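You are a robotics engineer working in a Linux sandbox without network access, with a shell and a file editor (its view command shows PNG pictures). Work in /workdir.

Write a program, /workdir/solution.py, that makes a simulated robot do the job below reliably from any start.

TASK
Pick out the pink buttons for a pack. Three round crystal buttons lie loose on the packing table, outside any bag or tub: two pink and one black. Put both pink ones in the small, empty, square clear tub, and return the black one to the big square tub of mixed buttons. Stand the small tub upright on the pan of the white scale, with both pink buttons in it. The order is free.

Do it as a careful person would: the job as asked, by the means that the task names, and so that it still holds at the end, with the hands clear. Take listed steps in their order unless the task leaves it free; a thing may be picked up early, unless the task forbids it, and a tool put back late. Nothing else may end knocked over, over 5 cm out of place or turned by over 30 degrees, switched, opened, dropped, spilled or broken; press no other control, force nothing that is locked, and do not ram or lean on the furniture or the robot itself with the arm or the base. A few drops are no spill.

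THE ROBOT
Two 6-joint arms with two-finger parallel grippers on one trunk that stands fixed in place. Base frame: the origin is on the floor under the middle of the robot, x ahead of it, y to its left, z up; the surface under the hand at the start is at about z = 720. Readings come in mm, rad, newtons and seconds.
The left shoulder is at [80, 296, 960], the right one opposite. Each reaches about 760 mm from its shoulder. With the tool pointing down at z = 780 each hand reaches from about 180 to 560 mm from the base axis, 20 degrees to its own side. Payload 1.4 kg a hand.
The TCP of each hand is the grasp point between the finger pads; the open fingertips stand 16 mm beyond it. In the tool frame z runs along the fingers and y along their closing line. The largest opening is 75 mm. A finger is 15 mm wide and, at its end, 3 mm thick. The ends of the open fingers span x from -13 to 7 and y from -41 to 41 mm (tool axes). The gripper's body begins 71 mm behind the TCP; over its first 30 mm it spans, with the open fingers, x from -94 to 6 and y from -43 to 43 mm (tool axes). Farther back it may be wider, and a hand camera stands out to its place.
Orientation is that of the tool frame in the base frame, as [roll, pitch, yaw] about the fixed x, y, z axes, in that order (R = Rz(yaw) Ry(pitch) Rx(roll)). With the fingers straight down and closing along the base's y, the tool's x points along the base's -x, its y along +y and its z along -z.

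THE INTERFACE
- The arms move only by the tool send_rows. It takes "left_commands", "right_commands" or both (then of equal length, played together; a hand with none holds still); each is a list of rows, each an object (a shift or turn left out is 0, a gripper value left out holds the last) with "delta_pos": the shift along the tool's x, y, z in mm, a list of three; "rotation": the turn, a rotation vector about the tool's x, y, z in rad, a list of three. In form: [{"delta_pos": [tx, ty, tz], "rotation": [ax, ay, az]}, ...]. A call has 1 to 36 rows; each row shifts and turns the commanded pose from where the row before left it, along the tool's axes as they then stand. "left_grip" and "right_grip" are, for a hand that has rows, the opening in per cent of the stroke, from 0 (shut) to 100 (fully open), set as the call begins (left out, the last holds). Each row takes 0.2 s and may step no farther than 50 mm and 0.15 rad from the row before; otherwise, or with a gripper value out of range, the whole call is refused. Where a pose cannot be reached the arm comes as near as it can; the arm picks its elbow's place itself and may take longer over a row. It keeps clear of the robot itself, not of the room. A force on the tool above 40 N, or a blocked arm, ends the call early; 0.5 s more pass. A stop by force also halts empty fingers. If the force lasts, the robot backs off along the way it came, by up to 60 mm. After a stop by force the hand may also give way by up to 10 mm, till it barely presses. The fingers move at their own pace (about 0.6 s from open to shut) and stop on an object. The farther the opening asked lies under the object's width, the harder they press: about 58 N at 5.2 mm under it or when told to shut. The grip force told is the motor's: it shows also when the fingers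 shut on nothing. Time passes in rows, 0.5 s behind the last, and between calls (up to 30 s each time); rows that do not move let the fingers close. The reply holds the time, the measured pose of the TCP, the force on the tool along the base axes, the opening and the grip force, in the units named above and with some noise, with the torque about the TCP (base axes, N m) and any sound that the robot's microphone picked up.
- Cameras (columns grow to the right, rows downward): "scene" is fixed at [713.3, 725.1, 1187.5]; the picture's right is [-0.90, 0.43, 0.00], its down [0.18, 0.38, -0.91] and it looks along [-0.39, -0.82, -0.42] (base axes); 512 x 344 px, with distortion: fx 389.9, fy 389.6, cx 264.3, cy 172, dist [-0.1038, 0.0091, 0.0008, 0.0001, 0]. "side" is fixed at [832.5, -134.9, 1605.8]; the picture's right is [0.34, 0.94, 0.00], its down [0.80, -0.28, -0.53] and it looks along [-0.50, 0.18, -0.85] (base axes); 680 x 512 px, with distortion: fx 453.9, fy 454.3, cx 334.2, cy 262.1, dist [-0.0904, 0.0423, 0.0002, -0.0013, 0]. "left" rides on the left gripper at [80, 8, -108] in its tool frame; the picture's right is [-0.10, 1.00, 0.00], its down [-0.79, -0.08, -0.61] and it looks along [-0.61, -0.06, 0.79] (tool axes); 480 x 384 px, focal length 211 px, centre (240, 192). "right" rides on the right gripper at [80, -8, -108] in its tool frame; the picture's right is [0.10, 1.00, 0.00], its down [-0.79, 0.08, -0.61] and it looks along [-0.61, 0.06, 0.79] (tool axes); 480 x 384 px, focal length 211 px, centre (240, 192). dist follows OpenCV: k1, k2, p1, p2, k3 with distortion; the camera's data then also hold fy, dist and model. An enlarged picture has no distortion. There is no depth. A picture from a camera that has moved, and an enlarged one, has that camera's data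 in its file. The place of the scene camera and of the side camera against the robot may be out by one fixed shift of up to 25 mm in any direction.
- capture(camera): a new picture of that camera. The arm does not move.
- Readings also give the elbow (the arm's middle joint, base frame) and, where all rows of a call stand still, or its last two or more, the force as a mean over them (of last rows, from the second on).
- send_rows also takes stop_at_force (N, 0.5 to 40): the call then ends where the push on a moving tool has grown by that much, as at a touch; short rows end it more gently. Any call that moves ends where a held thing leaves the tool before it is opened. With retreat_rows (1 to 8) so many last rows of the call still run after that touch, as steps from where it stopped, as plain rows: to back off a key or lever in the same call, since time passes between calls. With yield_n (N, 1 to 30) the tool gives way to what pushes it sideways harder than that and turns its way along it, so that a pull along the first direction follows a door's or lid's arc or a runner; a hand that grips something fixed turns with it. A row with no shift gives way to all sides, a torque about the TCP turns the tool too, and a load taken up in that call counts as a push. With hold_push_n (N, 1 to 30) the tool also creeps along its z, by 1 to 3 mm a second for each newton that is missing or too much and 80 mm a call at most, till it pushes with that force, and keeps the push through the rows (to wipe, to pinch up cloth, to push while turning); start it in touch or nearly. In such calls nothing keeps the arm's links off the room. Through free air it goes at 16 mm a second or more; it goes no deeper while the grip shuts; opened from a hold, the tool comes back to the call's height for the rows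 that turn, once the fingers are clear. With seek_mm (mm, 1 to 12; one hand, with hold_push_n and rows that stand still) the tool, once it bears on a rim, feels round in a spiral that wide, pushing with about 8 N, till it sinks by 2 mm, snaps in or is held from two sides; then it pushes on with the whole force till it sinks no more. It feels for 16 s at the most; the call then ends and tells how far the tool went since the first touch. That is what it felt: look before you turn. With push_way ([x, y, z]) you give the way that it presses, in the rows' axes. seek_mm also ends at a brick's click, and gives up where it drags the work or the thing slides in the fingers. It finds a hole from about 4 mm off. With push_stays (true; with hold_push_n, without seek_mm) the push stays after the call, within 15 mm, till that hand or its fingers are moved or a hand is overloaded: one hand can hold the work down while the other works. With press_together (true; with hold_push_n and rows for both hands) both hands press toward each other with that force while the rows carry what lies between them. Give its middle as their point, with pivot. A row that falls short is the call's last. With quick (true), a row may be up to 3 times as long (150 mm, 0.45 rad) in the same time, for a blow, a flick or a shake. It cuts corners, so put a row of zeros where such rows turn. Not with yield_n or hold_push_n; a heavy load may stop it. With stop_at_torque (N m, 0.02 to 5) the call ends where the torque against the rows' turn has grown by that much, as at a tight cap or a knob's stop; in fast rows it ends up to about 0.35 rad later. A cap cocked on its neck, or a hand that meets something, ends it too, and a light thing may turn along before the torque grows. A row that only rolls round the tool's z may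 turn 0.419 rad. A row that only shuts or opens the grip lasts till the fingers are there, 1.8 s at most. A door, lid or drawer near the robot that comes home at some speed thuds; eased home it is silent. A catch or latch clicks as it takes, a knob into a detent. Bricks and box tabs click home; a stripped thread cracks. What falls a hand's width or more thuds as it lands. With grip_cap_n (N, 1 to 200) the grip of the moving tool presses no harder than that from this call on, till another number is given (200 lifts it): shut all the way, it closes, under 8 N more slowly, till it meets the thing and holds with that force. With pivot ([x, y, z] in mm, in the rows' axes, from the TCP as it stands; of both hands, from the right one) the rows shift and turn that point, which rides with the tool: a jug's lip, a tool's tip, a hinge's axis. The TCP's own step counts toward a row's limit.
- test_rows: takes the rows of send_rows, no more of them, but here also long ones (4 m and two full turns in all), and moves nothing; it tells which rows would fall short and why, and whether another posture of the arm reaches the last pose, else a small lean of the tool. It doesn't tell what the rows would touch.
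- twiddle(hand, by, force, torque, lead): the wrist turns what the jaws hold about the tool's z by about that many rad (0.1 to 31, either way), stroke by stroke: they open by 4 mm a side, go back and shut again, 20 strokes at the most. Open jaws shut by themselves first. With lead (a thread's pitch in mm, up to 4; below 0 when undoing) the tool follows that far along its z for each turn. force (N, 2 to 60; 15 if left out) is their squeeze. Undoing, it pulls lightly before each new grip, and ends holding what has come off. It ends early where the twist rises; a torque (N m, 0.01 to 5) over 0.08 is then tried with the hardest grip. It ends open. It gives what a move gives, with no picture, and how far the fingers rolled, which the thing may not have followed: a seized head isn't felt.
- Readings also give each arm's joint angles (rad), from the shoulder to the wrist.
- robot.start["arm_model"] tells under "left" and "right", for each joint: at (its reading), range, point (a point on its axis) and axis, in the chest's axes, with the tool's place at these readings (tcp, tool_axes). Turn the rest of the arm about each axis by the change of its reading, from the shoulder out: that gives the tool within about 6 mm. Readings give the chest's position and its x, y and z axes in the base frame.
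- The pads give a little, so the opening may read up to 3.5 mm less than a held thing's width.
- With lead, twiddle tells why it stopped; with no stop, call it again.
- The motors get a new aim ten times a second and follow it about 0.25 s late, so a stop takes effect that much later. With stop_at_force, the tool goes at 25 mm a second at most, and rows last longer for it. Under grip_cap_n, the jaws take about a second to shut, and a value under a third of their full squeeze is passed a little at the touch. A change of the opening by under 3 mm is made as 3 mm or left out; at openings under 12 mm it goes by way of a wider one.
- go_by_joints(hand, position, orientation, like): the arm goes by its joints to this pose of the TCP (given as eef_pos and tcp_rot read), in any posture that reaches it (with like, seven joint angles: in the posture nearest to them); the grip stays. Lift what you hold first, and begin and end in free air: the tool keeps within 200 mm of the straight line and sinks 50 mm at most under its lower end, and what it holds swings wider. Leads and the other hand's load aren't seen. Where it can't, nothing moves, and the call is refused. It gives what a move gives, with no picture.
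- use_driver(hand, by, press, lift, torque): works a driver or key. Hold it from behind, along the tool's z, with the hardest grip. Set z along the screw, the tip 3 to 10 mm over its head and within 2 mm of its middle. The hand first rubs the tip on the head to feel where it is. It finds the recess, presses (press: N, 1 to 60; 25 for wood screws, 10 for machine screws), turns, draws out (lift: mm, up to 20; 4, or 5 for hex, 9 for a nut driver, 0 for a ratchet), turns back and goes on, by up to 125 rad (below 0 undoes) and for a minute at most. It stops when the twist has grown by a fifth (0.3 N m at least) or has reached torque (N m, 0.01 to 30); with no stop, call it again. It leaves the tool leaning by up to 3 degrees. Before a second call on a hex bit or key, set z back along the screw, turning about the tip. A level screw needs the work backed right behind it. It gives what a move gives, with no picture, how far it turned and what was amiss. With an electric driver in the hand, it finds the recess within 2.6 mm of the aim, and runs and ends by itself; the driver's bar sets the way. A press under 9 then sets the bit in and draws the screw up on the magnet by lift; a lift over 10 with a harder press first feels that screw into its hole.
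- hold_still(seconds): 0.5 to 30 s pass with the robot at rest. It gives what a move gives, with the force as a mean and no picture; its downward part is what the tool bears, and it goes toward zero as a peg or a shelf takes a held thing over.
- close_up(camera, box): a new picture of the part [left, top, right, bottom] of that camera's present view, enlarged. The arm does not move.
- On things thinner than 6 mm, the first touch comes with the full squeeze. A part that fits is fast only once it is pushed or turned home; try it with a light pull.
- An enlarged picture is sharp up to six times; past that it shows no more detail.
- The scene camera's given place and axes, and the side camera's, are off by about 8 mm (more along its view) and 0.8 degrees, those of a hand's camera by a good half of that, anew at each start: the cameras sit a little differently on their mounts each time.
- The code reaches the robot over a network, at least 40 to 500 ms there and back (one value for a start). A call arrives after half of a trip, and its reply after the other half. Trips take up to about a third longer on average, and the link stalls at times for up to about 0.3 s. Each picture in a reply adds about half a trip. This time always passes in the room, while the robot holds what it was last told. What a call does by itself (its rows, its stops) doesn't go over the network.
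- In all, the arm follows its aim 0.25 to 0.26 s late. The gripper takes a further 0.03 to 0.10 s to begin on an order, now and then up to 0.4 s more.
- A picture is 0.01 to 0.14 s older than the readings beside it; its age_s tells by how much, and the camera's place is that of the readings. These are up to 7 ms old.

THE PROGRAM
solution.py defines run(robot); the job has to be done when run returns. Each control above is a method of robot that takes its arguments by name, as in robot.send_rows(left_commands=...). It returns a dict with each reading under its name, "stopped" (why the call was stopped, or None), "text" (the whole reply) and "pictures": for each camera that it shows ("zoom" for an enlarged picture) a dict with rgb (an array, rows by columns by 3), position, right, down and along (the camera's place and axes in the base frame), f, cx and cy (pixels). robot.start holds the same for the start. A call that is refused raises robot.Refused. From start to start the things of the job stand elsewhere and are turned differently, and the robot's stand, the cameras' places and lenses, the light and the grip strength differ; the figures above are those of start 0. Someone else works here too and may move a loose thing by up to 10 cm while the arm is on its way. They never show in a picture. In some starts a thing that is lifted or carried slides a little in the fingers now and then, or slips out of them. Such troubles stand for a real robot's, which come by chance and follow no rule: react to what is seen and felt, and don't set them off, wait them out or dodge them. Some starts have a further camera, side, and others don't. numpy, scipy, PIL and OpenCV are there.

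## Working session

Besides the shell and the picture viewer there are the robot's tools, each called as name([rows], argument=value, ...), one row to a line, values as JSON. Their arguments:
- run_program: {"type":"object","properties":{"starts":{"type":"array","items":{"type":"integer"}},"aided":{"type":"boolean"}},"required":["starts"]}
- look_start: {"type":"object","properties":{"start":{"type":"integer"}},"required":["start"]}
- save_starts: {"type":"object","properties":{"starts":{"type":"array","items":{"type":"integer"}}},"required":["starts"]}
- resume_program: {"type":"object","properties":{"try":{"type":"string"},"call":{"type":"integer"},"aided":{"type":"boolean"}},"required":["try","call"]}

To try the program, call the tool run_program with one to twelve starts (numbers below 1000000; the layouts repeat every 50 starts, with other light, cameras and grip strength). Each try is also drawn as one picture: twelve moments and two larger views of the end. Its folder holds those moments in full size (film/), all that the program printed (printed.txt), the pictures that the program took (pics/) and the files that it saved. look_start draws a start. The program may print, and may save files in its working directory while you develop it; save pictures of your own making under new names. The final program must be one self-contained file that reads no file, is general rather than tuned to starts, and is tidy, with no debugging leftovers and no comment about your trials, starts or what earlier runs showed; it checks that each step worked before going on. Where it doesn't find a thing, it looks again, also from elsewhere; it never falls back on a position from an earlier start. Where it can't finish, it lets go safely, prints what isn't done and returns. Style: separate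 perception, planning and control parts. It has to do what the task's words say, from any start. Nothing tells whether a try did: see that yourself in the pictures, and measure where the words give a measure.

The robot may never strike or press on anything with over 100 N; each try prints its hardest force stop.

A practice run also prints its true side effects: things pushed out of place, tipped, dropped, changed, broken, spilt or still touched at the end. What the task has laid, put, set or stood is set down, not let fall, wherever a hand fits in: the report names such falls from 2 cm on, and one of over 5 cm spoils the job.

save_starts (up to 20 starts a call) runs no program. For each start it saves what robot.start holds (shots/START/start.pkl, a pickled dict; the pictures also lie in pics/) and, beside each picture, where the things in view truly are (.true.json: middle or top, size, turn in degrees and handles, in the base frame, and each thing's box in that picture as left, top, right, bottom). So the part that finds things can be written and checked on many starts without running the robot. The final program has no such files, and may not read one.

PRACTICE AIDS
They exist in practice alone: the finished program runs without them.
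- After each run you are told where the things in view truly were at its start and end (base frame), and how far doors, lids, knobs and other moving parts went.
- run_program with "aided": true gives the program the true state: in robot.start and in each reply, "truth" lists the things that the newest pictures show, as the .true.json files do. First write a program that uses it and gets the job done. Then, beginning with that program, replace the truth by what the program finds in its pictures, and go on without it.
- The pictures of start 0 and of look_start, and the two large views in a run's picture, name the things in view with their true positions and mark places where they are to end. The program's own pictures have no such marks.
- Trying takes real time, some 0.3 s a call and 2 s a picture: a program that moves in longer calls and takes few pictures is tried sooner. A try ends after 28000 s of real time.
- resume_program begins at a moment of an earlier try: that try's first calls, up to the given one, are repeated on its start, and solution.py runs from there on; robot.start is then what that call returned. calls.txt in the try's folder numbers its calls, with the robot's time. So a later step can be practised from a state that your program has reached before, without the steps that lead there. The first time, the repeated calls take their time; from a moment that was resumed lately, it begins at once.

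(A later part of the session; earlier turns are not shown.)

run_program(starts=[40,41,42,43,44,45,46,47,48,49])

```text
start 40: the program ran to its end; ended at 318 s after 247 calls; force stops 0; side effects: none; picture: runs/048_start40/film.png
truly, at the start (base frame, mm): crystal button middle [404.0, 272.0, 723.0], turned 13.0 degrees; small tub middle [346.0, 110.0, 745.0], turned 123.0 degrees; crystal button middle [335.0, -104.0, 723.0], turned -72.0 degrees; button scale pan top [578.0, -180.0, 738.0], turned -90.0 degrees; crystal button middle [466.0, 176.0, 723.0], turned 134.0 degrees; square tub middle [665.0, 65.0, 754.0], turned 164.0 degrees; button scale tare button middle [474.0, -235.0, 739.0], slid to -0.0 (shut 0.0, open 2.0); button scale middle [560.0, -180.0, 729.0], turned -90.0 degrees
truly, at the end (base frame, mm): crystal button middle [600.0, -159.0, 745.0], turned -103.0 degrees; small tub middle [580.0, -176.0, 763.0], turned 58.0 degrees; crystal button middle [573.0, -171.0, 745.0], turned -140.0 degrees; button scale pan top [578.0, -180.0, 738.0], turned -90.0 degrees; crystal button middle [644.0, 96.0, 738.0], turned 161.0 degrees; square tub middle [665.0, 65.0, 754.0], turned 164.0 degrees; button scale tare button middle [474.0, -235.0, 739.0], slid to -0.0 (shut 0.0, open 2.0); narrow zip bag of seven lilac buttons middle [604.0, 488.0, 735.0], its own corners [[557.0, 511.0, 730.0], [560.0, 459.0, 729.0], [653.0, 464.0, 738.0], [649.0, 517.0, 739.0]], 100% lying open; narrow zip bag of lilac buttons and one blue middle [608.0, 488.0, 727.0], its own corners [[656.0, 464.0, 729.0], [653.0, 517.0, 729.0], [560.0, 512.0, 726.0], [563.0, 459.0, 725.0]], 100% lying open; narrow zip bag of eight lilac buttons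 middle [600.0, 542.0, 734.0], its own corners [[647.0, 518.0, 728.0], [644.0, 571.0, 729.0], [552.0, 566.0, 738.0], [555.0, 513.0, 737.0]], 100% lying open; oblong tub middle [602.0, 543.0, 745.0], turned -87.0 degrees; narrow zip bag of blue buttons middle [603.0, 543.0, 727.0], its own corners [[555.0, 566.0, 729.0], [558.0, 514.0, 729.0], [651.0, 519.0, 726.0], [648.0, 572.0, 726.0]], 100% lying open
truly, parts that move: button scale tare button slides from 0 (shut) to 2 (open) mm: -0 at the start, -0 to -0 on the way, -0 at the end
Done.

start 41: the program ran to its end; ended at 393 s after 278 calls; force stops 0; side effects: none; picture: runs/048_start41/film.png
truly, at the start (base frame, mm): crystal button middle [506.0, 328.0, 723.0], turned 175.0 degrees; small tub middle [356.0, 149.0, 745.0], turned -39.0 degrees; crystal button middle [243.0, -217.0, 723.0], turned 111.0 degrees; button scale pan top [528.0, -230.0, 738.0], turned -90.0 degrees; crystal button middle [669.0, 144.0, 723.0], turned -123.0 degrees; square tub middle [636.0, 5.0, 754.0], turned 86.0 degrees; button scale tare button middle [424.0, -285.0, 739.0], slid to -0.0 (shut 0.0, open 2.0); button scale middle [510.0, -230.0, 729.0], turned -90.0 degrees; lilac crystal button middle [524.0, 449.0, 728.0], turned 55.0 degrees; lilac crystal button middle [525.0, 434.0, 728.0], turned 84.0 degrees; lilac crystal button middle [534.0, 424.0, 729.0], turned 42.0 degrees; lilac crystal button middle [539.0, 437.0, 729.0], turned -66.0 degrees; narrow zip bag of eight lilac buttons middle [550.0, 492.0, 734.0], its own corners [[597.0, 468.0, 728.0], [594.0, 521.0, 729.0], [502.0, 516.0, 738.0], [505.0, 463.0, 737.0]], 100% lying open; oblong tub middle [552.0, 492.0, 745.0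], turned -87.0 degrees; lilac crystal button middle [548.0, 426.0, 732.0], turned -13.0 degrees; narrow zip bag of seven lilac buttons middle [554.0, 438.0, 735.0], its own corners [[507.0, 461.0, 730.0], [510.0, 409.0, 729.0], [603.0, 414.0, 738.0], [599.0, 467.0, 739.0]], 100% lying open
truly, at the end (base frame, mm): crystal button middle [539.0, -219.0, 745.0], turned 85.0 degrees; small tub middle [538.0, -232.0, 763.0], turned -97.0 degrees; crystal button middle [555.0, -242.0, 745.0], turned 22.0 degrees; button scale pan top [528.0, -230.0, 738.0], turned -90.0 degrees; crystal button middle [602.0, 1.0, 735.0], turned -117.0 degrees; square tub middle [636.0, 5.0, 754.0], turned 86.0 degrees; button scale tare button middle [424.0, -285.0, 739.0], slid to -0.0 (shut 0.0, open 2.0); lilac crystal button middle [524.0, 449.0, 728.0], turned 55.0 degrees; lilac crystal button middle [525.0, 434.0, 728.0], turned 84.0 degrees; lilac crystal button middle [534.0, 424.0, 729.0], turned 42.0 degrees; lilac crystal button middle [539.0, 437.0, 729.0], turned -66.0 degrees; lilac crystal button middle [548.0, 426.0, 732.0], turned -13.0 degrees; narrow zip bag of seven lilac buttons middle [554.0, 438.0, 735.0], its own corners [[507.0, 461.0, 730.0], [510.0, 409.0, 729.0], [603.0, 414.0, 738.0], [599.0, 467.0, 739.0]], 100% lying open; narrow zip bag of eight lilac buttons middle [550.0, 492.0, 734.0], its own corners [[597.0, 468.0, 728.0], [594.0, 521.0, 729.0], [502.0, 516.0, 738.0], [505.0, 463.0, 737.0]], 100% lying open; oblong tub middle [552.0, 492.0, 745.0], turned -87.0 degrees; lilac crystal button middle [557.0, 432.0, 727.0], turned -59.0 degrees
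truly, parts that move: button scale tare button slides from 0 (shut) to 2 (open) mm: -0 at the start, -0 to -0 on the way, -0 at the end
Done.

start 42: the program ran to its end; ended at 304 s after 233 calls; force stops 0; side effects: none; picture: runs/048_start42/film.png
truly, at the start (base frame, mm): crystal button middle [436.0, 403.0, 723.0], turned -49.0 degrees; small tub middle [253.0, 51.0, 745.0], turned 0.0 degrees; crystal button middle [252.0, -125.0, 723.0], turned -130.0 degrees; button scale pan top [528.0, -180.0, 738.0], turned -90.0 degrees; crystal button middle [525.0, 289.0, 723.0], turned 153.0 degrees; square tub middle [610.0, 78.0, 754.0], turned 171.0 degrees; button scale tare button middle [424.0, -235.0, 739.0], slid to -0.0 (shut 0.0, open 2.0); button scale middle [510.0, -180.0, 729.0], turned -90.0 degrees; lilac crystal button middle [602.0, 287.0, 723.0], turned -6.0 degrees
truly, at the end (base frame, mm): crystal button middle [541.0, -142.0, 745.0], turned 140.0 degrees; small tub middle [529.0, -178.0, 763.0], turned -98.0 degrees; crystal button middle [514.0, -146.0, 745.0], turned 156.0 degrees; button scale pan top [528.0, -180.0, 738.0], turned -90.0 degrees; crystal button middle [601.0, 105.0, 742.0], turned 168.0 degrees; square tub middle [610.0, 78.0, 754.0], turned 170.0 degrees; button scale tare button middle [424.0, -235.0, 739.0], slid to -0.0 (shut 0.0, open 2.0); lilac crystal button middle [525.0, 484.0, 728.0], turned 84.0 degrees; lilac crystal button middle [534.0, 474.0, 729.0], turned 42.0 degrees; lilac crystal button middle [548.0, 476.0, 732.0], turned -13.0 degrees; narrow zip bag of seven lilac buttons middle [554.0, 488.0, 735.0], its own corners [[507.0, 511.0, 730.0], [510.0, 459.0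, 729.0], [603.0, 464.0, 738.0], [599.0, 517.0, 739.0]], 100% lying open; narrow zip bag of lilac buttons and one blue middle [558.0, 488.0, 727.0], its own corners [[606.0, 464.0, 729.0], [603.0, 517.0, 729.0], [510.0, 512.0, 726.0], [513.0, 459.0, 725.0]], 100% lying open; narrow zip bag of eight lilac buttons middle [550.0, 542.0, 734.0], its own corners [[597.0, 518.0, 728.0], [594.0, 571.0, 729.0], [502.0, 566.0, 738.0], [505.0, 513.0, 737.0]], 100% lying open; oblong tub middle [552.0, 543.0, 745.0], turned -87.0 degrees; narrow zip bag of blue buttons middle [553.0, 543.0, 727.0], its own corners [[505.0, 566.0, 729.0], [508.0, 514.0, 729.0], [601.0, 519.0, 726.0], [598.0, 572.0, 726.0]], 100% lying open; lilac crystal button middle [535.0, 610.0, 729.0], turned -73.0 degrees
truly, parts that move: button scale tare button slides from 0 (shut) to 2 (open) mm: -0 at the start, -0 to -0 on the way, -0 at the end
Done.

start 43: the program ran to its end; ended at 356 s after 244 calls; force stops 0; side effects: none; picture: runs/048_start43/film.png
truly, at the start (base frame, mm): crystal button middle [417.0, 360.0, 723.0], turned 5.0 degrees; small tub middle [377.0, 184.0, 745.0], turned 68.0 degrees; crystal button middle [436.0, 14.0, 723.0], turned 115.0 degrees; button scale pan top [578.0, -180.0, 738.0], turned -90.0 degrees; crystal button middle [618.0, 162.0, 723.0], turned -80.0 degrees; square tub middle [654.0, 19.0, 754.0], turned 85.0 degrees; button scale tare button middle [474.0, -235.0, 739.0], slid to -0.0 (shut 0.0, open 2.0); button scale middle [560.0, -180.0, 729.0], turned -90.0 degrees; lilac crystal button middle [653.0, 287.0, 723.0], turned -6.0 degrees; lilac crystal button middle [584.0, 474.0, 729.0], turned 42.0 degrees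; lilac crystal button middle [575.0, 484.0, 728.0], turned 84.0 degrees; lilac crystal button middle [664.0, 261.0, 723.0], turned 26.0 degrees; lilac crystal button middle [666.0, 280.0, 723.0], turned 4.0 degrees; lilac crystal button middle [598.0, 476.0, 732.0], turned -13.0 degrees; lilac crystal button middle [667.0, 296.0, 723.0], turned -76.0 degrees; lilac crystal button middle [589.0, 487.0, 729.0], turned -66.0 degrees
truly, at the end (base frame, mm): crystal button middle [593.0, -185.0, 745.0], turned -32.0 degrees; small tub middle [580.0, -178.0, 763.0], turned 58.0 degrees; crystal button middle [567.0, -170.0, 745.0], turned 118.0 degrees; button scale pan top [578.0, -180.0, 738.0], turned -90.0 degrees; crystal button middle [625.0, 49.0, 738.0], turned -56.0 degrees; square tub middle [654.0, 19.0, 754.0], turned 85.0 degrees; button scale tare button middle [474.0, -235.0, 739.0], slid to -0.0 (shut 0.0, open 2.0); lilac crystal button middle [575.0, 484.0, 728.0], turned 84.0 degrees; lilac crystal button middle [584.0, 474.0, 729.0], turned 42.0 degrees; lilac crystal button middle [589.0, 487.0, 729.0], turned -66.0 degrees; lilac crystal button middle [598.0, 476.0, 732.0], turned -13.0 degrees; narrow zip bag of seven lilac buttons middle [604.0, 488.0, 735.0], its own corners [[557.0, 511.0, 730.0], [560.0, 459.0, 729.0], [653.0, 464.0, 738.0], [649.0, 517.0, 739.0]], 100% lying open; narrow zip bag of eight lilac buttons middle [600.0, 542.0, 734.0], its own corners [[647.0, 518.0, 728.0], [644.0, 571.0, 729.0], [552.0, 566.0, 738.0], [555.0, 513.0, 737.0]], 100% lying open; narrow zip bag of lilac buttons and one blue middle [608.0, 488.0, 727.0], its own corners [[656.0, 464.0, 729.0], [653.0, 517.0, 729.0], [560.0, 512.0, 726.0], [563.0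, 459.0, 725.0]], 100% lying open; oblong tub middle [602.0, 542.0, 745.0], turned -87.0 degrees
truly, parts that move: button scale tare button slides from 0 (shut) to 2 (open) mm: -0 at the start, -0 to -0 on the way, -0 at the end
Done.

start 44: the program ran to its end; ended at 380 s after 231 calls; force stops 0; side effects: none; picture: runs/048_start44/film.png
truly, at the start (base frame, mm): crystal button middle [493.0, 312.0, 723.0], turned 135.0 degrees; small tub middle [292.0, 129.0, 745.0], turned 179.0 degrees; crystal button middle [258.0, -2.0, 723.0], turned -4.0 degrees; button scale pan top [578.0, -180.0, 738.0], turned -90.0 degrees; crystal button middle [563.0, 189.0, 723.0], turned 65.0 degrees; square tub middle [679.0, 51.0, 754.0], turned -81.0 degrees; button scale tare button middle [474.0, -235.0, 739.0], slid to -0.0 (shut 0.0, open 2.0); button scale middle [560.0, -180.0, 729.0], turned -90.0 degrees; narrow zip bag of eight lilac buttons middle [600.0, 542.0, 734.0], its own corners [[647.0, 518.0, 728.0], [644.0, 571.0, 729.0], [552.0, 566.0, 738.0], [555.0, 513.0, 737.0]], 100% lying open; narrow zip bag of seven lilac buttons middle [604.0, 488.0, 735.0], its own corners [[557.0, 511.0, 730.0], [560.0, 459.0, 729.0], [653.0, 464.0, 738.0], [649.0, 517.0, 739.0]], 100% lying open; oblong tub middle [602.0, 542.0, 745.0], turned -87.0 degrees
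truly, at the end (base frame, mm): crystal button middle [579.0, -197.0, 745.0], turned 21.0 degrees; small tub middle [576.0, -180.0, 763.0], turned 148.0 degrees; crystal button middle [584.0, -173.0, 745.0], turned -40.0 degrees; button scale pan top [578.0, -180.0, 738.0], turned -90.0 degrees; crystal button middle [671.0, 67.0, 739.0], turned 59.0 degrees; square tub middle [679.0, 51.0, 754.0], turned -81.0 degrees; button scale tare button middle [474.0, -235.0, 739.0], slid to -0.0 (shut 0.0, open 2.0); narrow zip bag of seven lilac buttons middle [604.0, 488.0, 735.0], its own corners [[557.0, 511.0, 730.0], [560.0, 459.0, 729.0], [653.0, 464.0, 738.0], [649.0, 517.0, 739.0]], 100% lying open; narrow zip bag of lilac buttons and one blue middle [608.0, 488.0, 727.0], its own corners [[656.0, 464.0, 729.0], [653.0, 517.0, 729.0], [560.0, 512.0, 726.0], [563.0, 459.0, 725.0]], 100% lying open; narrow zip bag of eight lilac buttons middle [600.0, 542.0, 734.0], its own corners [[647.0, 518.0, 728.0], [644.0, 571.0, 729.0], [552.0, 566.0, 738.0], [555.0, 513.0, 737.0]], 100% lying open; oblong tub middle [602.0, 542.0, 745.0], turned -87.0 degrees; narrow zip bag of blue buttons middle [603.0, 542.0, 727.0], its own corners [[555.0, 566.0, 729.0], [558.0, 513.0, 729.0], [651.0, 519.0, 726.0], [648.0, 571.0, 726.0]], 100% lying open
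truly, parts that move: button scale tare button slides from 0 (shut) to 2 (open) mm: -0 at the start, -0 to -0 on the way, -0 at the end
Done.

start 45: the program ran to its end; ended at 359 s after 301 calls; force stops 0; side effects: none; picture: runs/048_start45/film.png
truly, at the start (base frame, mm): crystal button middle [588.0, 294.0, 723.0], turned -61.0 degrees; small tub middle [349.0, 93.0, 745.0], turned -21.0 degrees; crystal button middle [324.0, -11.0, 723.0], turned -162.0 degrees; button scale pan top [528.0, -230.0, 738.0], turned -90.0 degrees; crystal button middle [675.0, 177.0, 723.0], turned 159.0 degrees; square tub middle [561.0, 16.0, 754.0], turned 108.0 degrees; button scale tare button middle [424.0, -285.0, 739.0], slid to -0.0 (shut 0.0, open 2.0); lilac crystal button middle [524.0, 449.0, 728.0], turned 55.0 degrees; lilac crystal button middle [525.0, 434.0, 728.0], turned 84.0 degrees; lilac crystal button middle [538.0, 450.0, 730.0], turned 84.0 degrees; lilac crystal button middle [534.0, 424.0, 729.0], turned 42.0 degrees; button scale middle [510.0, -230.0, 729.0], turned -90.0 degrees; lilac crystal button middle [539.0, 437.0, 729.0], turned -66.0 degrees; narrow zip bag of eight lilac buttons middle [550.0, 492.0, 734.0], its own corners [[597.0, 468.0, 728.0], [594.0, 521.0, 729.0], [502.0, 516.0, 738.0], [505.0, 463.0, 737.0]], 100% lying open; oblong tub middle [552.0, 493.0, 745.0], turned -87.0 degrees; lilac crystal button middle [548.0, 426.0, 732.0], turned -13.0 degrees
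truly, at the end (base frame, mm): crystal button middle [545.0, -239.0, 745.0], turned -124.0 degrees; small tub middle [528.0, -233.0, 763.0], turned -67.0 degrees; crystal button middle [525.0, -224.0, 745.0], turned -167.0 degrees; button scale pan top [528.0, -230.0, 738.0], turned -90.0 degrees; crystal button middle [517.0, 38.0, 733.0], turned -165.0 degrees; square tub middle [561.0, 16.0, 754.0], turned 108.0 degrees; button scale tare button middle [424.0, -285.0, 739.0], slid to -0.0 (shut 0.0, open 2.0); lilac crystal button middle [524.0, 449.0, 728.0], turned 55.0 degrees; lilac crystal button middle [525.0, 434.0, 728.0], turned 84.0 degrees; lilac crystal button middle [534.0, 424.0, 729.0], turned 42.0 degrees; lilac crystal button middle [538.0, 450.0, 730.0], turned 84.0 degrees; lilac crystal button middle [539.0, 437.0, 729.0], turned -66.0 degrees; lilac crystal button middle [548.0, 426.0, 732.0], turned -13.0 degrees; narrow zip bag of seven lilac buttons middle [554.0, 438.0, 735.0], its own corners [[507.0, 461.0, 730.0], [510.0, 409.0, 729.0], [603.0, 414.0, 738.0], [599.0, 467.0, 739.0]], 100% lying open; lilac crystal button middle [551.0, 445.0, 732.0], turned -43.0 degrees; narrow zip bag of eight lilac buttons middle [550.0, 492.0, 734.0], its own corners [[597.0, 468.0, 728.0], [594.0, 521.0, 729.0], [502.0, 516.0, 738.0], [505.0, 463.0, 737.0]], 100% lying open
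truly, parts that move: button scale tare button slides from 0 (shut) to 2 (open) mm: -0 at the start, -0 to -0 on the way, -0 at the end
Done.

start 46: the program ran to its end; ended at 356 s after 291 calls; force stops 0; side effects: none; picture: runs/048_start46/film.png
truly, at the start (base frame, mm): crystal button middle [419.0, 232.0, 723.0], turned 69.0 degrees; small tub middle [326.0, 98.0, 745.0], turned -22.0 degrees; crystal button middle [266.0, -68.0, 723.0], turned 39.0 degrees; button scale pan top [578.0, -230.0, 738.0], turned -90.0 degrees; crystal button middle [642.0, 94.0, 723.0], turned 89.0 degrees; square tub middle [616.0, -23.0, 754.0], turned -90.0 degrees; button scale tare button middle [474.0, -285.0, 739.0], slid to -0.0 (shut 0.0, open 2.0); button scale middle [560.0, -230.0, 729.0], turned -90.0 degrees; lilac crystal button middle [653.0, 237.0, 723.0], turned -6.0 degrees
truly, at the end (base frame, mm): crystal button middle [576.0, -221.0, 745.0], turned 2.0 degrees; small tub middle [581.0, -227.0, 763.0], turned -60.0 degrees; crystal button middle [603.0, -237.0, 745.0], turned -13.0 degrees; button scale pan top [578.0, -230.0, 738.0], turned -90.0 degrees; crystal button middle [590.0, 13.0, 736.0], turned 110.0 degrees; square tub middle [617.0, -25.0, 754.0], turned -90.0 degrees; button scale tare button middle [474.0, -285.0, 739.0], slid to -0.0 (shut 0.0, open 2.0); narrow zip bag of seven lilac buttons middle [604.0, 438.0, 735.0], its own corners [[557.0, 461.0, 730.0], [560.0, 409.0, 729.0], [653.0, 414.0, 738.0], [649.0, 467.0, 739.0]], 100% lying open; narrow zip bag of eight lilac buttons middle [600.0, 492.0, 734.0], its own corners [[647.0, 468.0, 728.0], [644.0, 521.0, 729.0], [552.0, 516.0, 738.0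], [555.0, 463.0, 737.0]], 100% lying open; oblong tub middle [602.0, 492.0, 745.0], turned -87.0 degrees; narrow zip bag of lilac buttons and one blue middle [608.0, 438.0, 727.0], its own corners [[656.0, 414.0, 729.0], [653.0, 467.0, 729.0], [560.0, 462.0, 726.0], [563.0, 409.0, 725.0]], 100% lying open; narrow zip bag of blue buttons middle [603.0, 492.0, 727.0], its own corners [[555.0, 516.0, 729.0], [558.0, 463.0, 729.0], [651.0, 469.0, 726.0], [648.0, 521.0, 726.0]], 100% lying open; narrow zip bag of lilac buttons and one teal middle [602.0, 547.0, 734.0], its own corners [[555.0, 571.0, 729.0], [558.0, 519.0, 730.0], [651.0, 524.0, 737.0], [647.0, 577.0, 737.0]], 100% lying open; button scale middle [560.0, -230.0, 729.0], turned -90.0 degrees; narrow zip bag of blue and lilac buttons middle [601.0, 547.0, 727.0], its own corners [[649.0, 523.0, 730.0], [646.0, 576.0, 728.0], [553.0, 571.0, 726.0], [556.0, 518.0, 726.0]], 100% lying open
truly, parts that move: button scale tare button slides from 0 (shut) to 2 (open) mm: -0 at the start, -0 to -0 on the way, -0 at the end
Done.

start 47: the program ran to its end; ended at 341 s after 241 calls; force stops 0; side effects: none; picture: runs/048_start47/film.png
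truly, at the start (base frame, mm): crystal button middle [422.0, 269.0, 723.0], turned -166.0 degrees; small tub middle [325.0, 149.0, 745.0], turned -48.0 degrees; crystal button middle [352.0, -96.0, 723.0], turned 168.0 degrees; button scale pan top [578.0, -180.0, 738.0], turned -90.0 degrees; crystal button middle [569.0, 363.0, 723.0], turned -124.0 degrees; square tub middle [620.0, 45.0, 754.0], turned 110.0 degrees; button scale tare button middle [474.0, -235.0, 739.0], slid to -0.0 (shut 0.0, open 2.0); button scale middle [560.0, -180.0, 729.0], turned -90.0 degrees
truly, at the end (base frame, mm): crystal button middle [587.0, -143.0, 745.0], turned -94.0 degrees; small tub middle [577.0, -175.0, 763.0], turned -100.0 degrees; crystal button middle [575.0, -135.0, 745.0], turned 130.0 degrees; button scale pan top [578.0, -180.0, 738.0], turned -90.0 degrees; crystal button middle [577.0, 59.0, 736.0], turned -173.0 degrees; square tub middle [620.0, 45.0, 754.0], turned 110.0 degrees; button scale tare button middle [474.0, -235.0, 739.0], slid to -0.0 (shut 0.0, open 2.0); lilac crystal button middle [575.0, 484.0, 728.0], turned 84.0 degrees; lilac crystal button middle [574.0, 499.0, 728.0], turned 55.0 degrees; lilac crystal button middle [584.0, 474.0, 729.0], turned 42.0 degrees; crystal button middle [573.0, 534.0, 727.0], turned -24.0 degrees; lilac crystal button middle [589.0, 487.0, 729.0], turned -66.0 degrees; lilac crystal button middle [588.0, 500.0, 730.0], turned 84.0 degrees; crystal button middle [574.0, 549.0, 727.0], turned -37.0 degrees; lilac crystal button middle [598.0, 476.0, 732.0], turned -13.0 degrees; narrow zip bag of seven lilac buttons middle [604.0, 488.0, 735.0], its own corners [[557.0, 511.0, 730.0], [560.0, 459.0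, 729.0], [653.0, 464.0, 738.0], [649.0, 517.0, 739.0]], 100% lying open
truly, parts that move: button scale tare button slides from 0 (shut) to 2 (open) mm: -0 at the start, -0 to -0 on the way, -0 at the end
Done.

start 48: the program ran to its end; ended at 346 s after 269 calls; force stops 0; side effects: none; picture: runs/048_start48/film.png
truly, at the start (base frame, mm): crystal button middle [416.0, 221.0, 723.0], turned 109.0 degrees; small tub middle [345.0, 134.0, 745.0], turned 8.0 degrees; crystal button middle [225.0, -8.0, 723.0], turned 126.0 degrees; button scale pan top [528.0, -130.0, 738.0], turned -90.0 degrees; crystal button middle [606.0, 241.0, 723.0], turned -30.0 degrees; square tub middle [590.0, 100.0, 754.0], turned -79.0 degrees; button scale tare button middle [424.0, -185.0, 739.0], slid to -0.0 (shut 0.0, open 2.0); button scale middle [510.0, -130.0, 729.0], turned -90.0 degrees; lilac crystal button middle [603.0, 337.0, 723.0], turned -6.0 degrees; lilac crystal button middle [614.0, 311.0, 723.0], turned 26.0 degrees; lilac crystal button middle [616.0, 330.0, 723.0], turned 4.0 degrees; lilac crystal button middle [617.0, 346.0, 723.0], turned -76.0 degrees; lilac crystal button middle [628.0, 318.0, 723.0], turned 86.0 degrees; small zip bag middle [634.0, 337.0, 724.0], its own corners [[582.0, 346.0, 725.0], [607.0, 292.0, 725.0], [687.0, 327.0, 722.0], [662.0, 382.0, 721.0]], 100% lying open; lilac crystal button middle [631.0, 351.0, 723.0], turned -36.0 degrees; lilac crystal button middle [636.0, 337.0, 723.0], turned -86.0 degrees
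truly, at the end (base frame, mm): crystal button middle [516.0, -128.0, 745.0], turned 78.0 degrees; small tub middle [526.0, -129.0, 763.0], turned -10.0 degrees; crystal button middle [537.0, -132.0, 745.0], turned 49.0 degrees; button scale pan top [528.0, -130.0, 738.0], turned -90.0 degrees; crystal button middle [562.0, 93.0, 735.0], turned 136.0 degrees; square tub middle [590.0, 100.0, 754.0], turned -79.0 degrees; button scale tare button middle [424.0, -185.0, 739.0], slid to -0.0 (shut 0.0, open 2.0); narrow zip bag of seven lilac buttons middle [554.0, 538.0, 735.0], its own corners [[507.0, 561.0, 730.0], [510.0, 509.0, 729.0], [603.0, 514.0, 738.0], [599.0, 567.0, 739.0]], 100% lying open; narrow zip bag of lilac buttons and one blue middle [558.0, 538.0, 727.0], its own corners [[606.0, 514.0, 729.0], [603.0, 567.0, 729.0], [510.0, 562.0, 726.0], [513.0, 509.0, 725.0]], 100% lying open; narrow zip bag of eight lilac buttons middle [550.0, 592.0, 734.0], its own corners [[597.0, 568.0, 728.0], [594.0, 621.0, 729.0], [502.0, 616.0, 738.0], [505.0, 563.0, 737.0]], 100% lying open; oblong tub middle [552.0, 592.0, 745.0], turned -87.0 degrees; narrow zip bag of blue buttons middle [553.0, 592.0, 727.0], its own corners [[505.0, 616.0, 729.0], [508.0, 563.0, 729.0], [601.0, 569.0, 726.0], [598.0, 621.0, 726.0]], 100% lying open; lilac crystal button middle [603.0, 337.0, 723.0], turned -6.0 degrees; narrow zip bag of lilac buttons and one teal middle [552.0, 647.0, 734.0], its own corners [[505.0, 671.0, 729.0], [508.0, 619.0, 730.0], [601.0, 624.0, 737.0], [597.0, 677.0, 737.0]], 100% lying open; lilac crystal button middle [617.0, 346.0, 723.0], turned -76.0 degrees; narrow zip bag of blue and lilac buttons middle [551.0, 647.0, 727.0], its own corners [[599.0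, 623.0, 730.0], [596.0, 676.0, 728.0], [503.0, 671.0, 726.0], [506.0, 618.0, 726.0]], 100% lying open
truly, parts that move: button scale tare button slides from 0 (shut) to 2 (open) mm: -0 at the start, -0 to -0 on the way, -0 at the end
Done.

start 49: the program ran to its end; ended at 336 s after 285 calls; force stops 0; side effects: none; picture: runs/048_start49/film.png
truly, at the start (base frame, mm): crystal button middle [389.0, 305.0, 723.0], turned -63.0 degrees; small tub middle [362.0, 195.0, 745.0], turned 168.0 degrees; crystal button middle [260.0, 49.0, 723.0], turned 83.0 degrees; button scale pan top [528.0, -180.0, 738.0], turned -90.0 degrees; crystal button middle [639.0, 155.0, 723.0], turned -69.0 degrees; square tub middle [574.0, 21.0, 754.0], turned 85.0 degrees; button scale tare button middle [424.0, -235.0, 739.0], slid to -0.0 (shut 0.0, open 2.0); button scale middle [510.0, -180.0, 729.0], turned -90.0 degrees; lilac crystal button middle [603.0, 287.0, 723.0], turned -6.0 degrees; lilac crystal button middle [614.0, 261.0, 723.0], turned 26.0 degrees; lilac crystal button middle [534.0, 474.0, 729.0], turned 42.0 degrees; lilac crystal button middle [616.0, 280.0, 723.0], turned 4.0 degrees; lilac crystal button middle [525.0, 484.0, 728.0], turned 84.0 degrees; lilac crystal button middle [617.0, 296.0, 723.0], turned -76.0 degrees; lilac crystal button middle [548.0, 476.0, 732.0], turned -13.0 degrees; lilac crystal button middle [524.0, 499.0, 728.0], turned 55.0 degrees
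truly, at the end (base frame, mm): crystal button middle [543.0, -174.0, 745.0], turned -70.0 degrees; small tub middle [530.0, -174.0, 763.0], turned 179.0 degrees; crystal button middle [517.0, -175.0, 745.0], turned 138.0 degrees; button scale pan top [528.0, -180.0, 738.0], turned -90.0 degrees; crystal button middle [536.0, 49.0, 732.0], turned 59.0 degrees; square tub middle [574.0, 21.0, 754.0], turned 85.0 degrees; button scale tare button middle [424.0, -235.0, 739.0], slid to -0.0 (shut 0.0, open 2.0); lilac crystal button middle [525.0, 484.0, 728.0], turned 84.0 degrees; lilac crystal button middle [524.0, 499.0, 728.0], turned 55.0 degrees; lilac crystal button middle [534.0, 474.0, 729.0], turned 42.0 degrees; crystal button middle [523.0, 534.0, 727.0], turned -24.0 degrees; lilac crystal button middle [539.0, 487.0, 729.0], turned -66.0 degrees; lilac crystal button middle [538.0, 500.0, 730.0], turned 84.0 degrees; lilac crystal button middle [548.0, 476.0, 732.0], turned -13.0 degrees; crystal button middle [524.0, 549.0, 727.0], turned -37.0 degrees; narrow zip bag of seven lilac buttons middle [554.0, 488.0, 735.0], its own corners [[507.0, 511.0, 730.0], [510.0, 459.0, 729.0], [603.0, 464.0, 738.0], [599.0, 517.0, 739.0]], 100% lying open
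truly, parts that move: button scale tare button slides from 0 (shut) to 2 (open) mm: -0 at the start, -0 to -0 on the way, -0 at the end
Done.
```

```bash
cd /workdir; cmp solution.py final_v1.py && cmp solution.py runs/048_start40/solution.py && echo same; python lint.py; cat runs/048_start*/printed.txt | sort | uniq -c; ls runs/048_start40/pics | tail -8; ls runs/048_start40/film
```

```text
same
undefined set()
[]
     10 Done.
272_zoom.json
272_zoom.png
273_zoom.json
273_zoom.png
275_zoom.json
275_zoom.png
276_zoom.json
276_zoom.png
00_0s.png
01_17s.png
02_36s.png
03_78s.png
04_93s.png
05_111s.png
06_144s.png
07_171s.png
08_201s.png
09_225s.png
10_273s.png
11_318s.png
```

```bash
cd /workdir; python - <<'E'
import cv2,glob,numpy as np
tiles=[]
for s in range(40,50):
    F=sorted(glob.glob(f'runs/048_start{s}/pics/*.png'))
    pair=np.hstack([cv2.imread(f) for f in F[-4:-2]])
    t=cv2.resize(pair,(720,288),interpolation=cv2.INTER_AREA)
    cv2.putText(t,str(s),(6,24),cv2.FONT_HERSHEY_SIMPLEX,0.8,(0,255,255),2); tiles.append(t)
cv2.imwrite('v/end48.png',np.vstack([np.hstack(tiles[i:i+2]) for i in range(0,10,2)]))
E
```

```text
(no output)
```

View /workdir/v/end48.png

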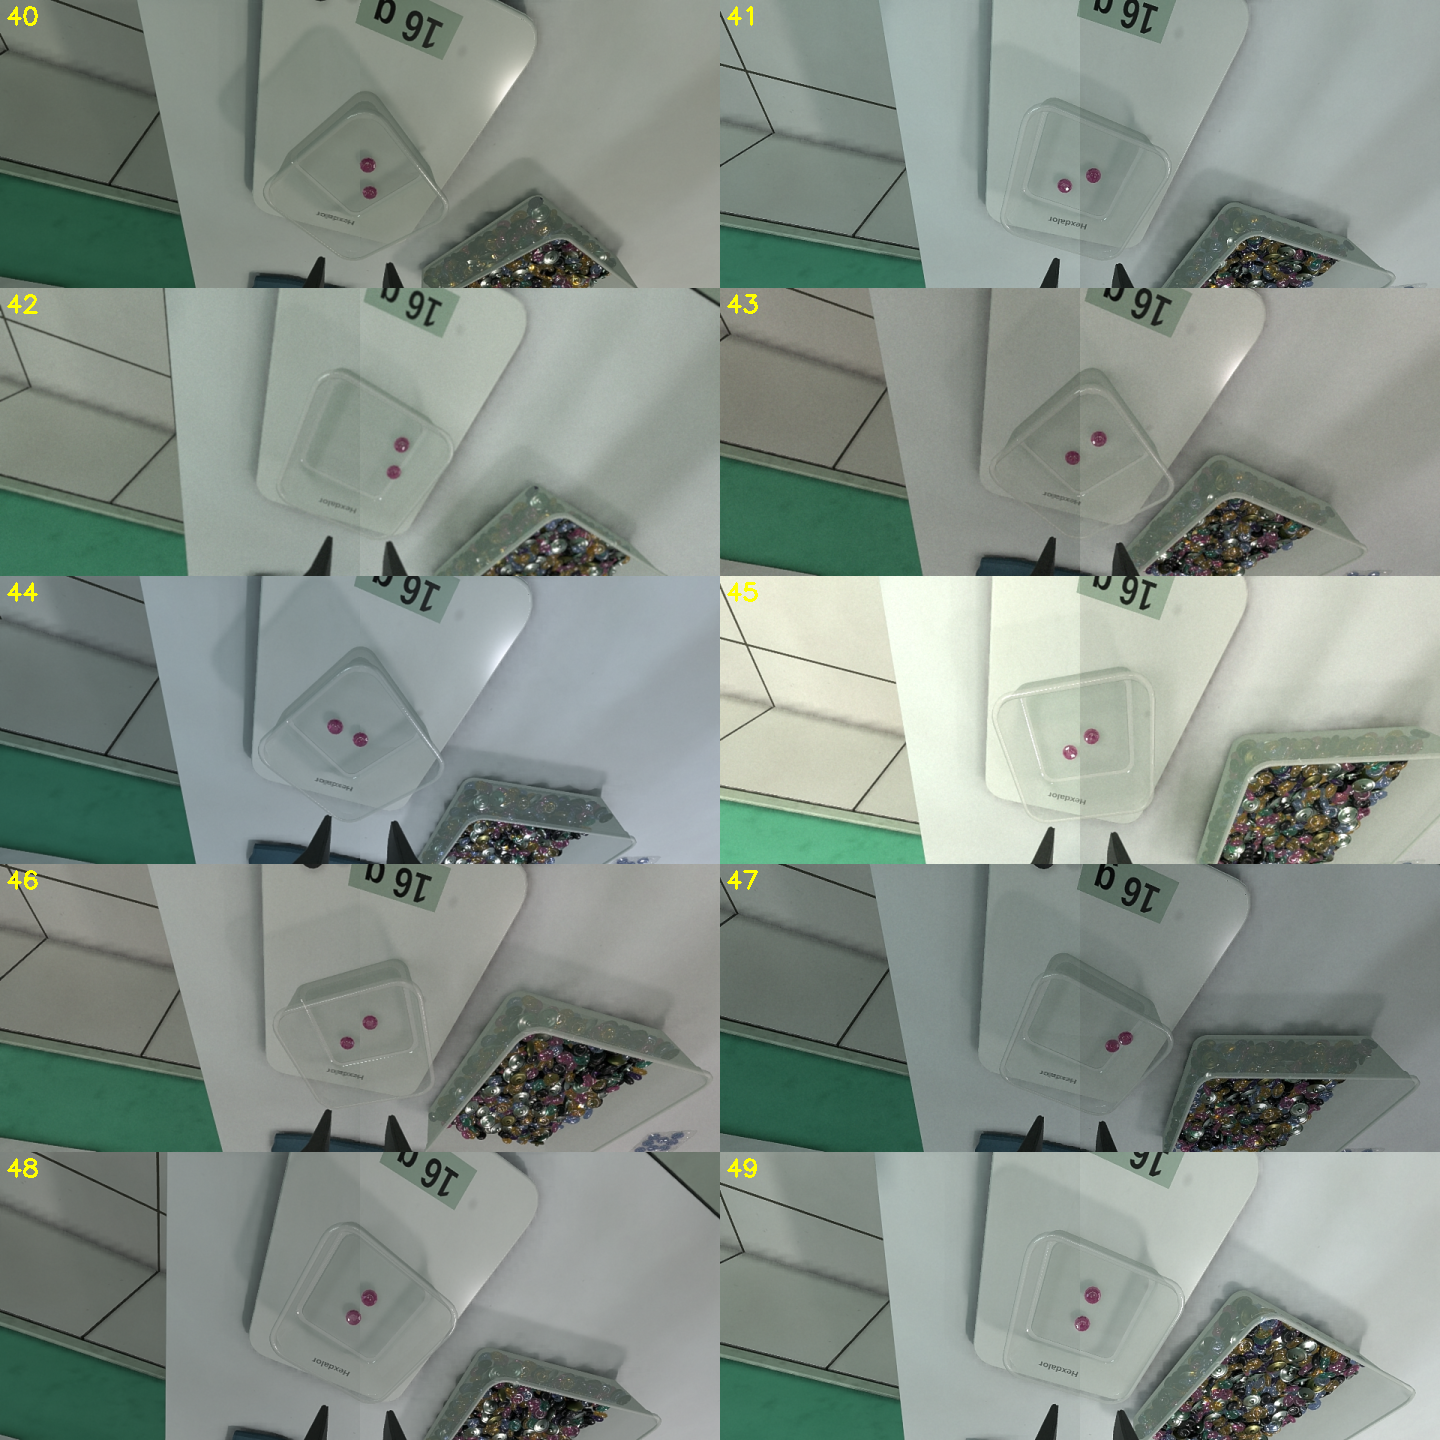

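```bash
cd /workdir && cmp solution.py final_v1.py && cmp solution.py runs/048_*/solution.py && python3 -m py_compile solution.py && echo "solution.py is the tested build" && wc -l solution.py && grep -nE "open\(|pickle|truth|imwrite|np\.save|np\.load" solution.py
```

```text
cmp: invalid --ignore-initial value ‘runs/048_start41/solution.py’
cmp: Try 'cmp --help' for more information.
```

```bash
cd /workdir && for f in runs/048_*/solution.py; do cmp solution.py "$f" && echo "same: $f"; done; python3 -m py_compile solution.py && echo compiles; wc -l solution.py; grep -nE "[^_a-z]open\(|pickle|truth|imwrite|np\.save|np\.load" solution.py || echo "no file or truth use"
```

```text
same: runs/048_start40/solution.py
same: runs/048_start41/solution.py
same: runs/048_start42/solution.py
same: runs/048_start43/solution.py
same: runs/048_start44/solution.py
same: runs/048_start45/solution.py
same: runs/048_start46/solution.py
same: runs/048_start47/solution.py
same: runs/048_start48/solution.py
same: runs/048_start49/solution.py
compiles
1517 solution.py
no file or truth use
```

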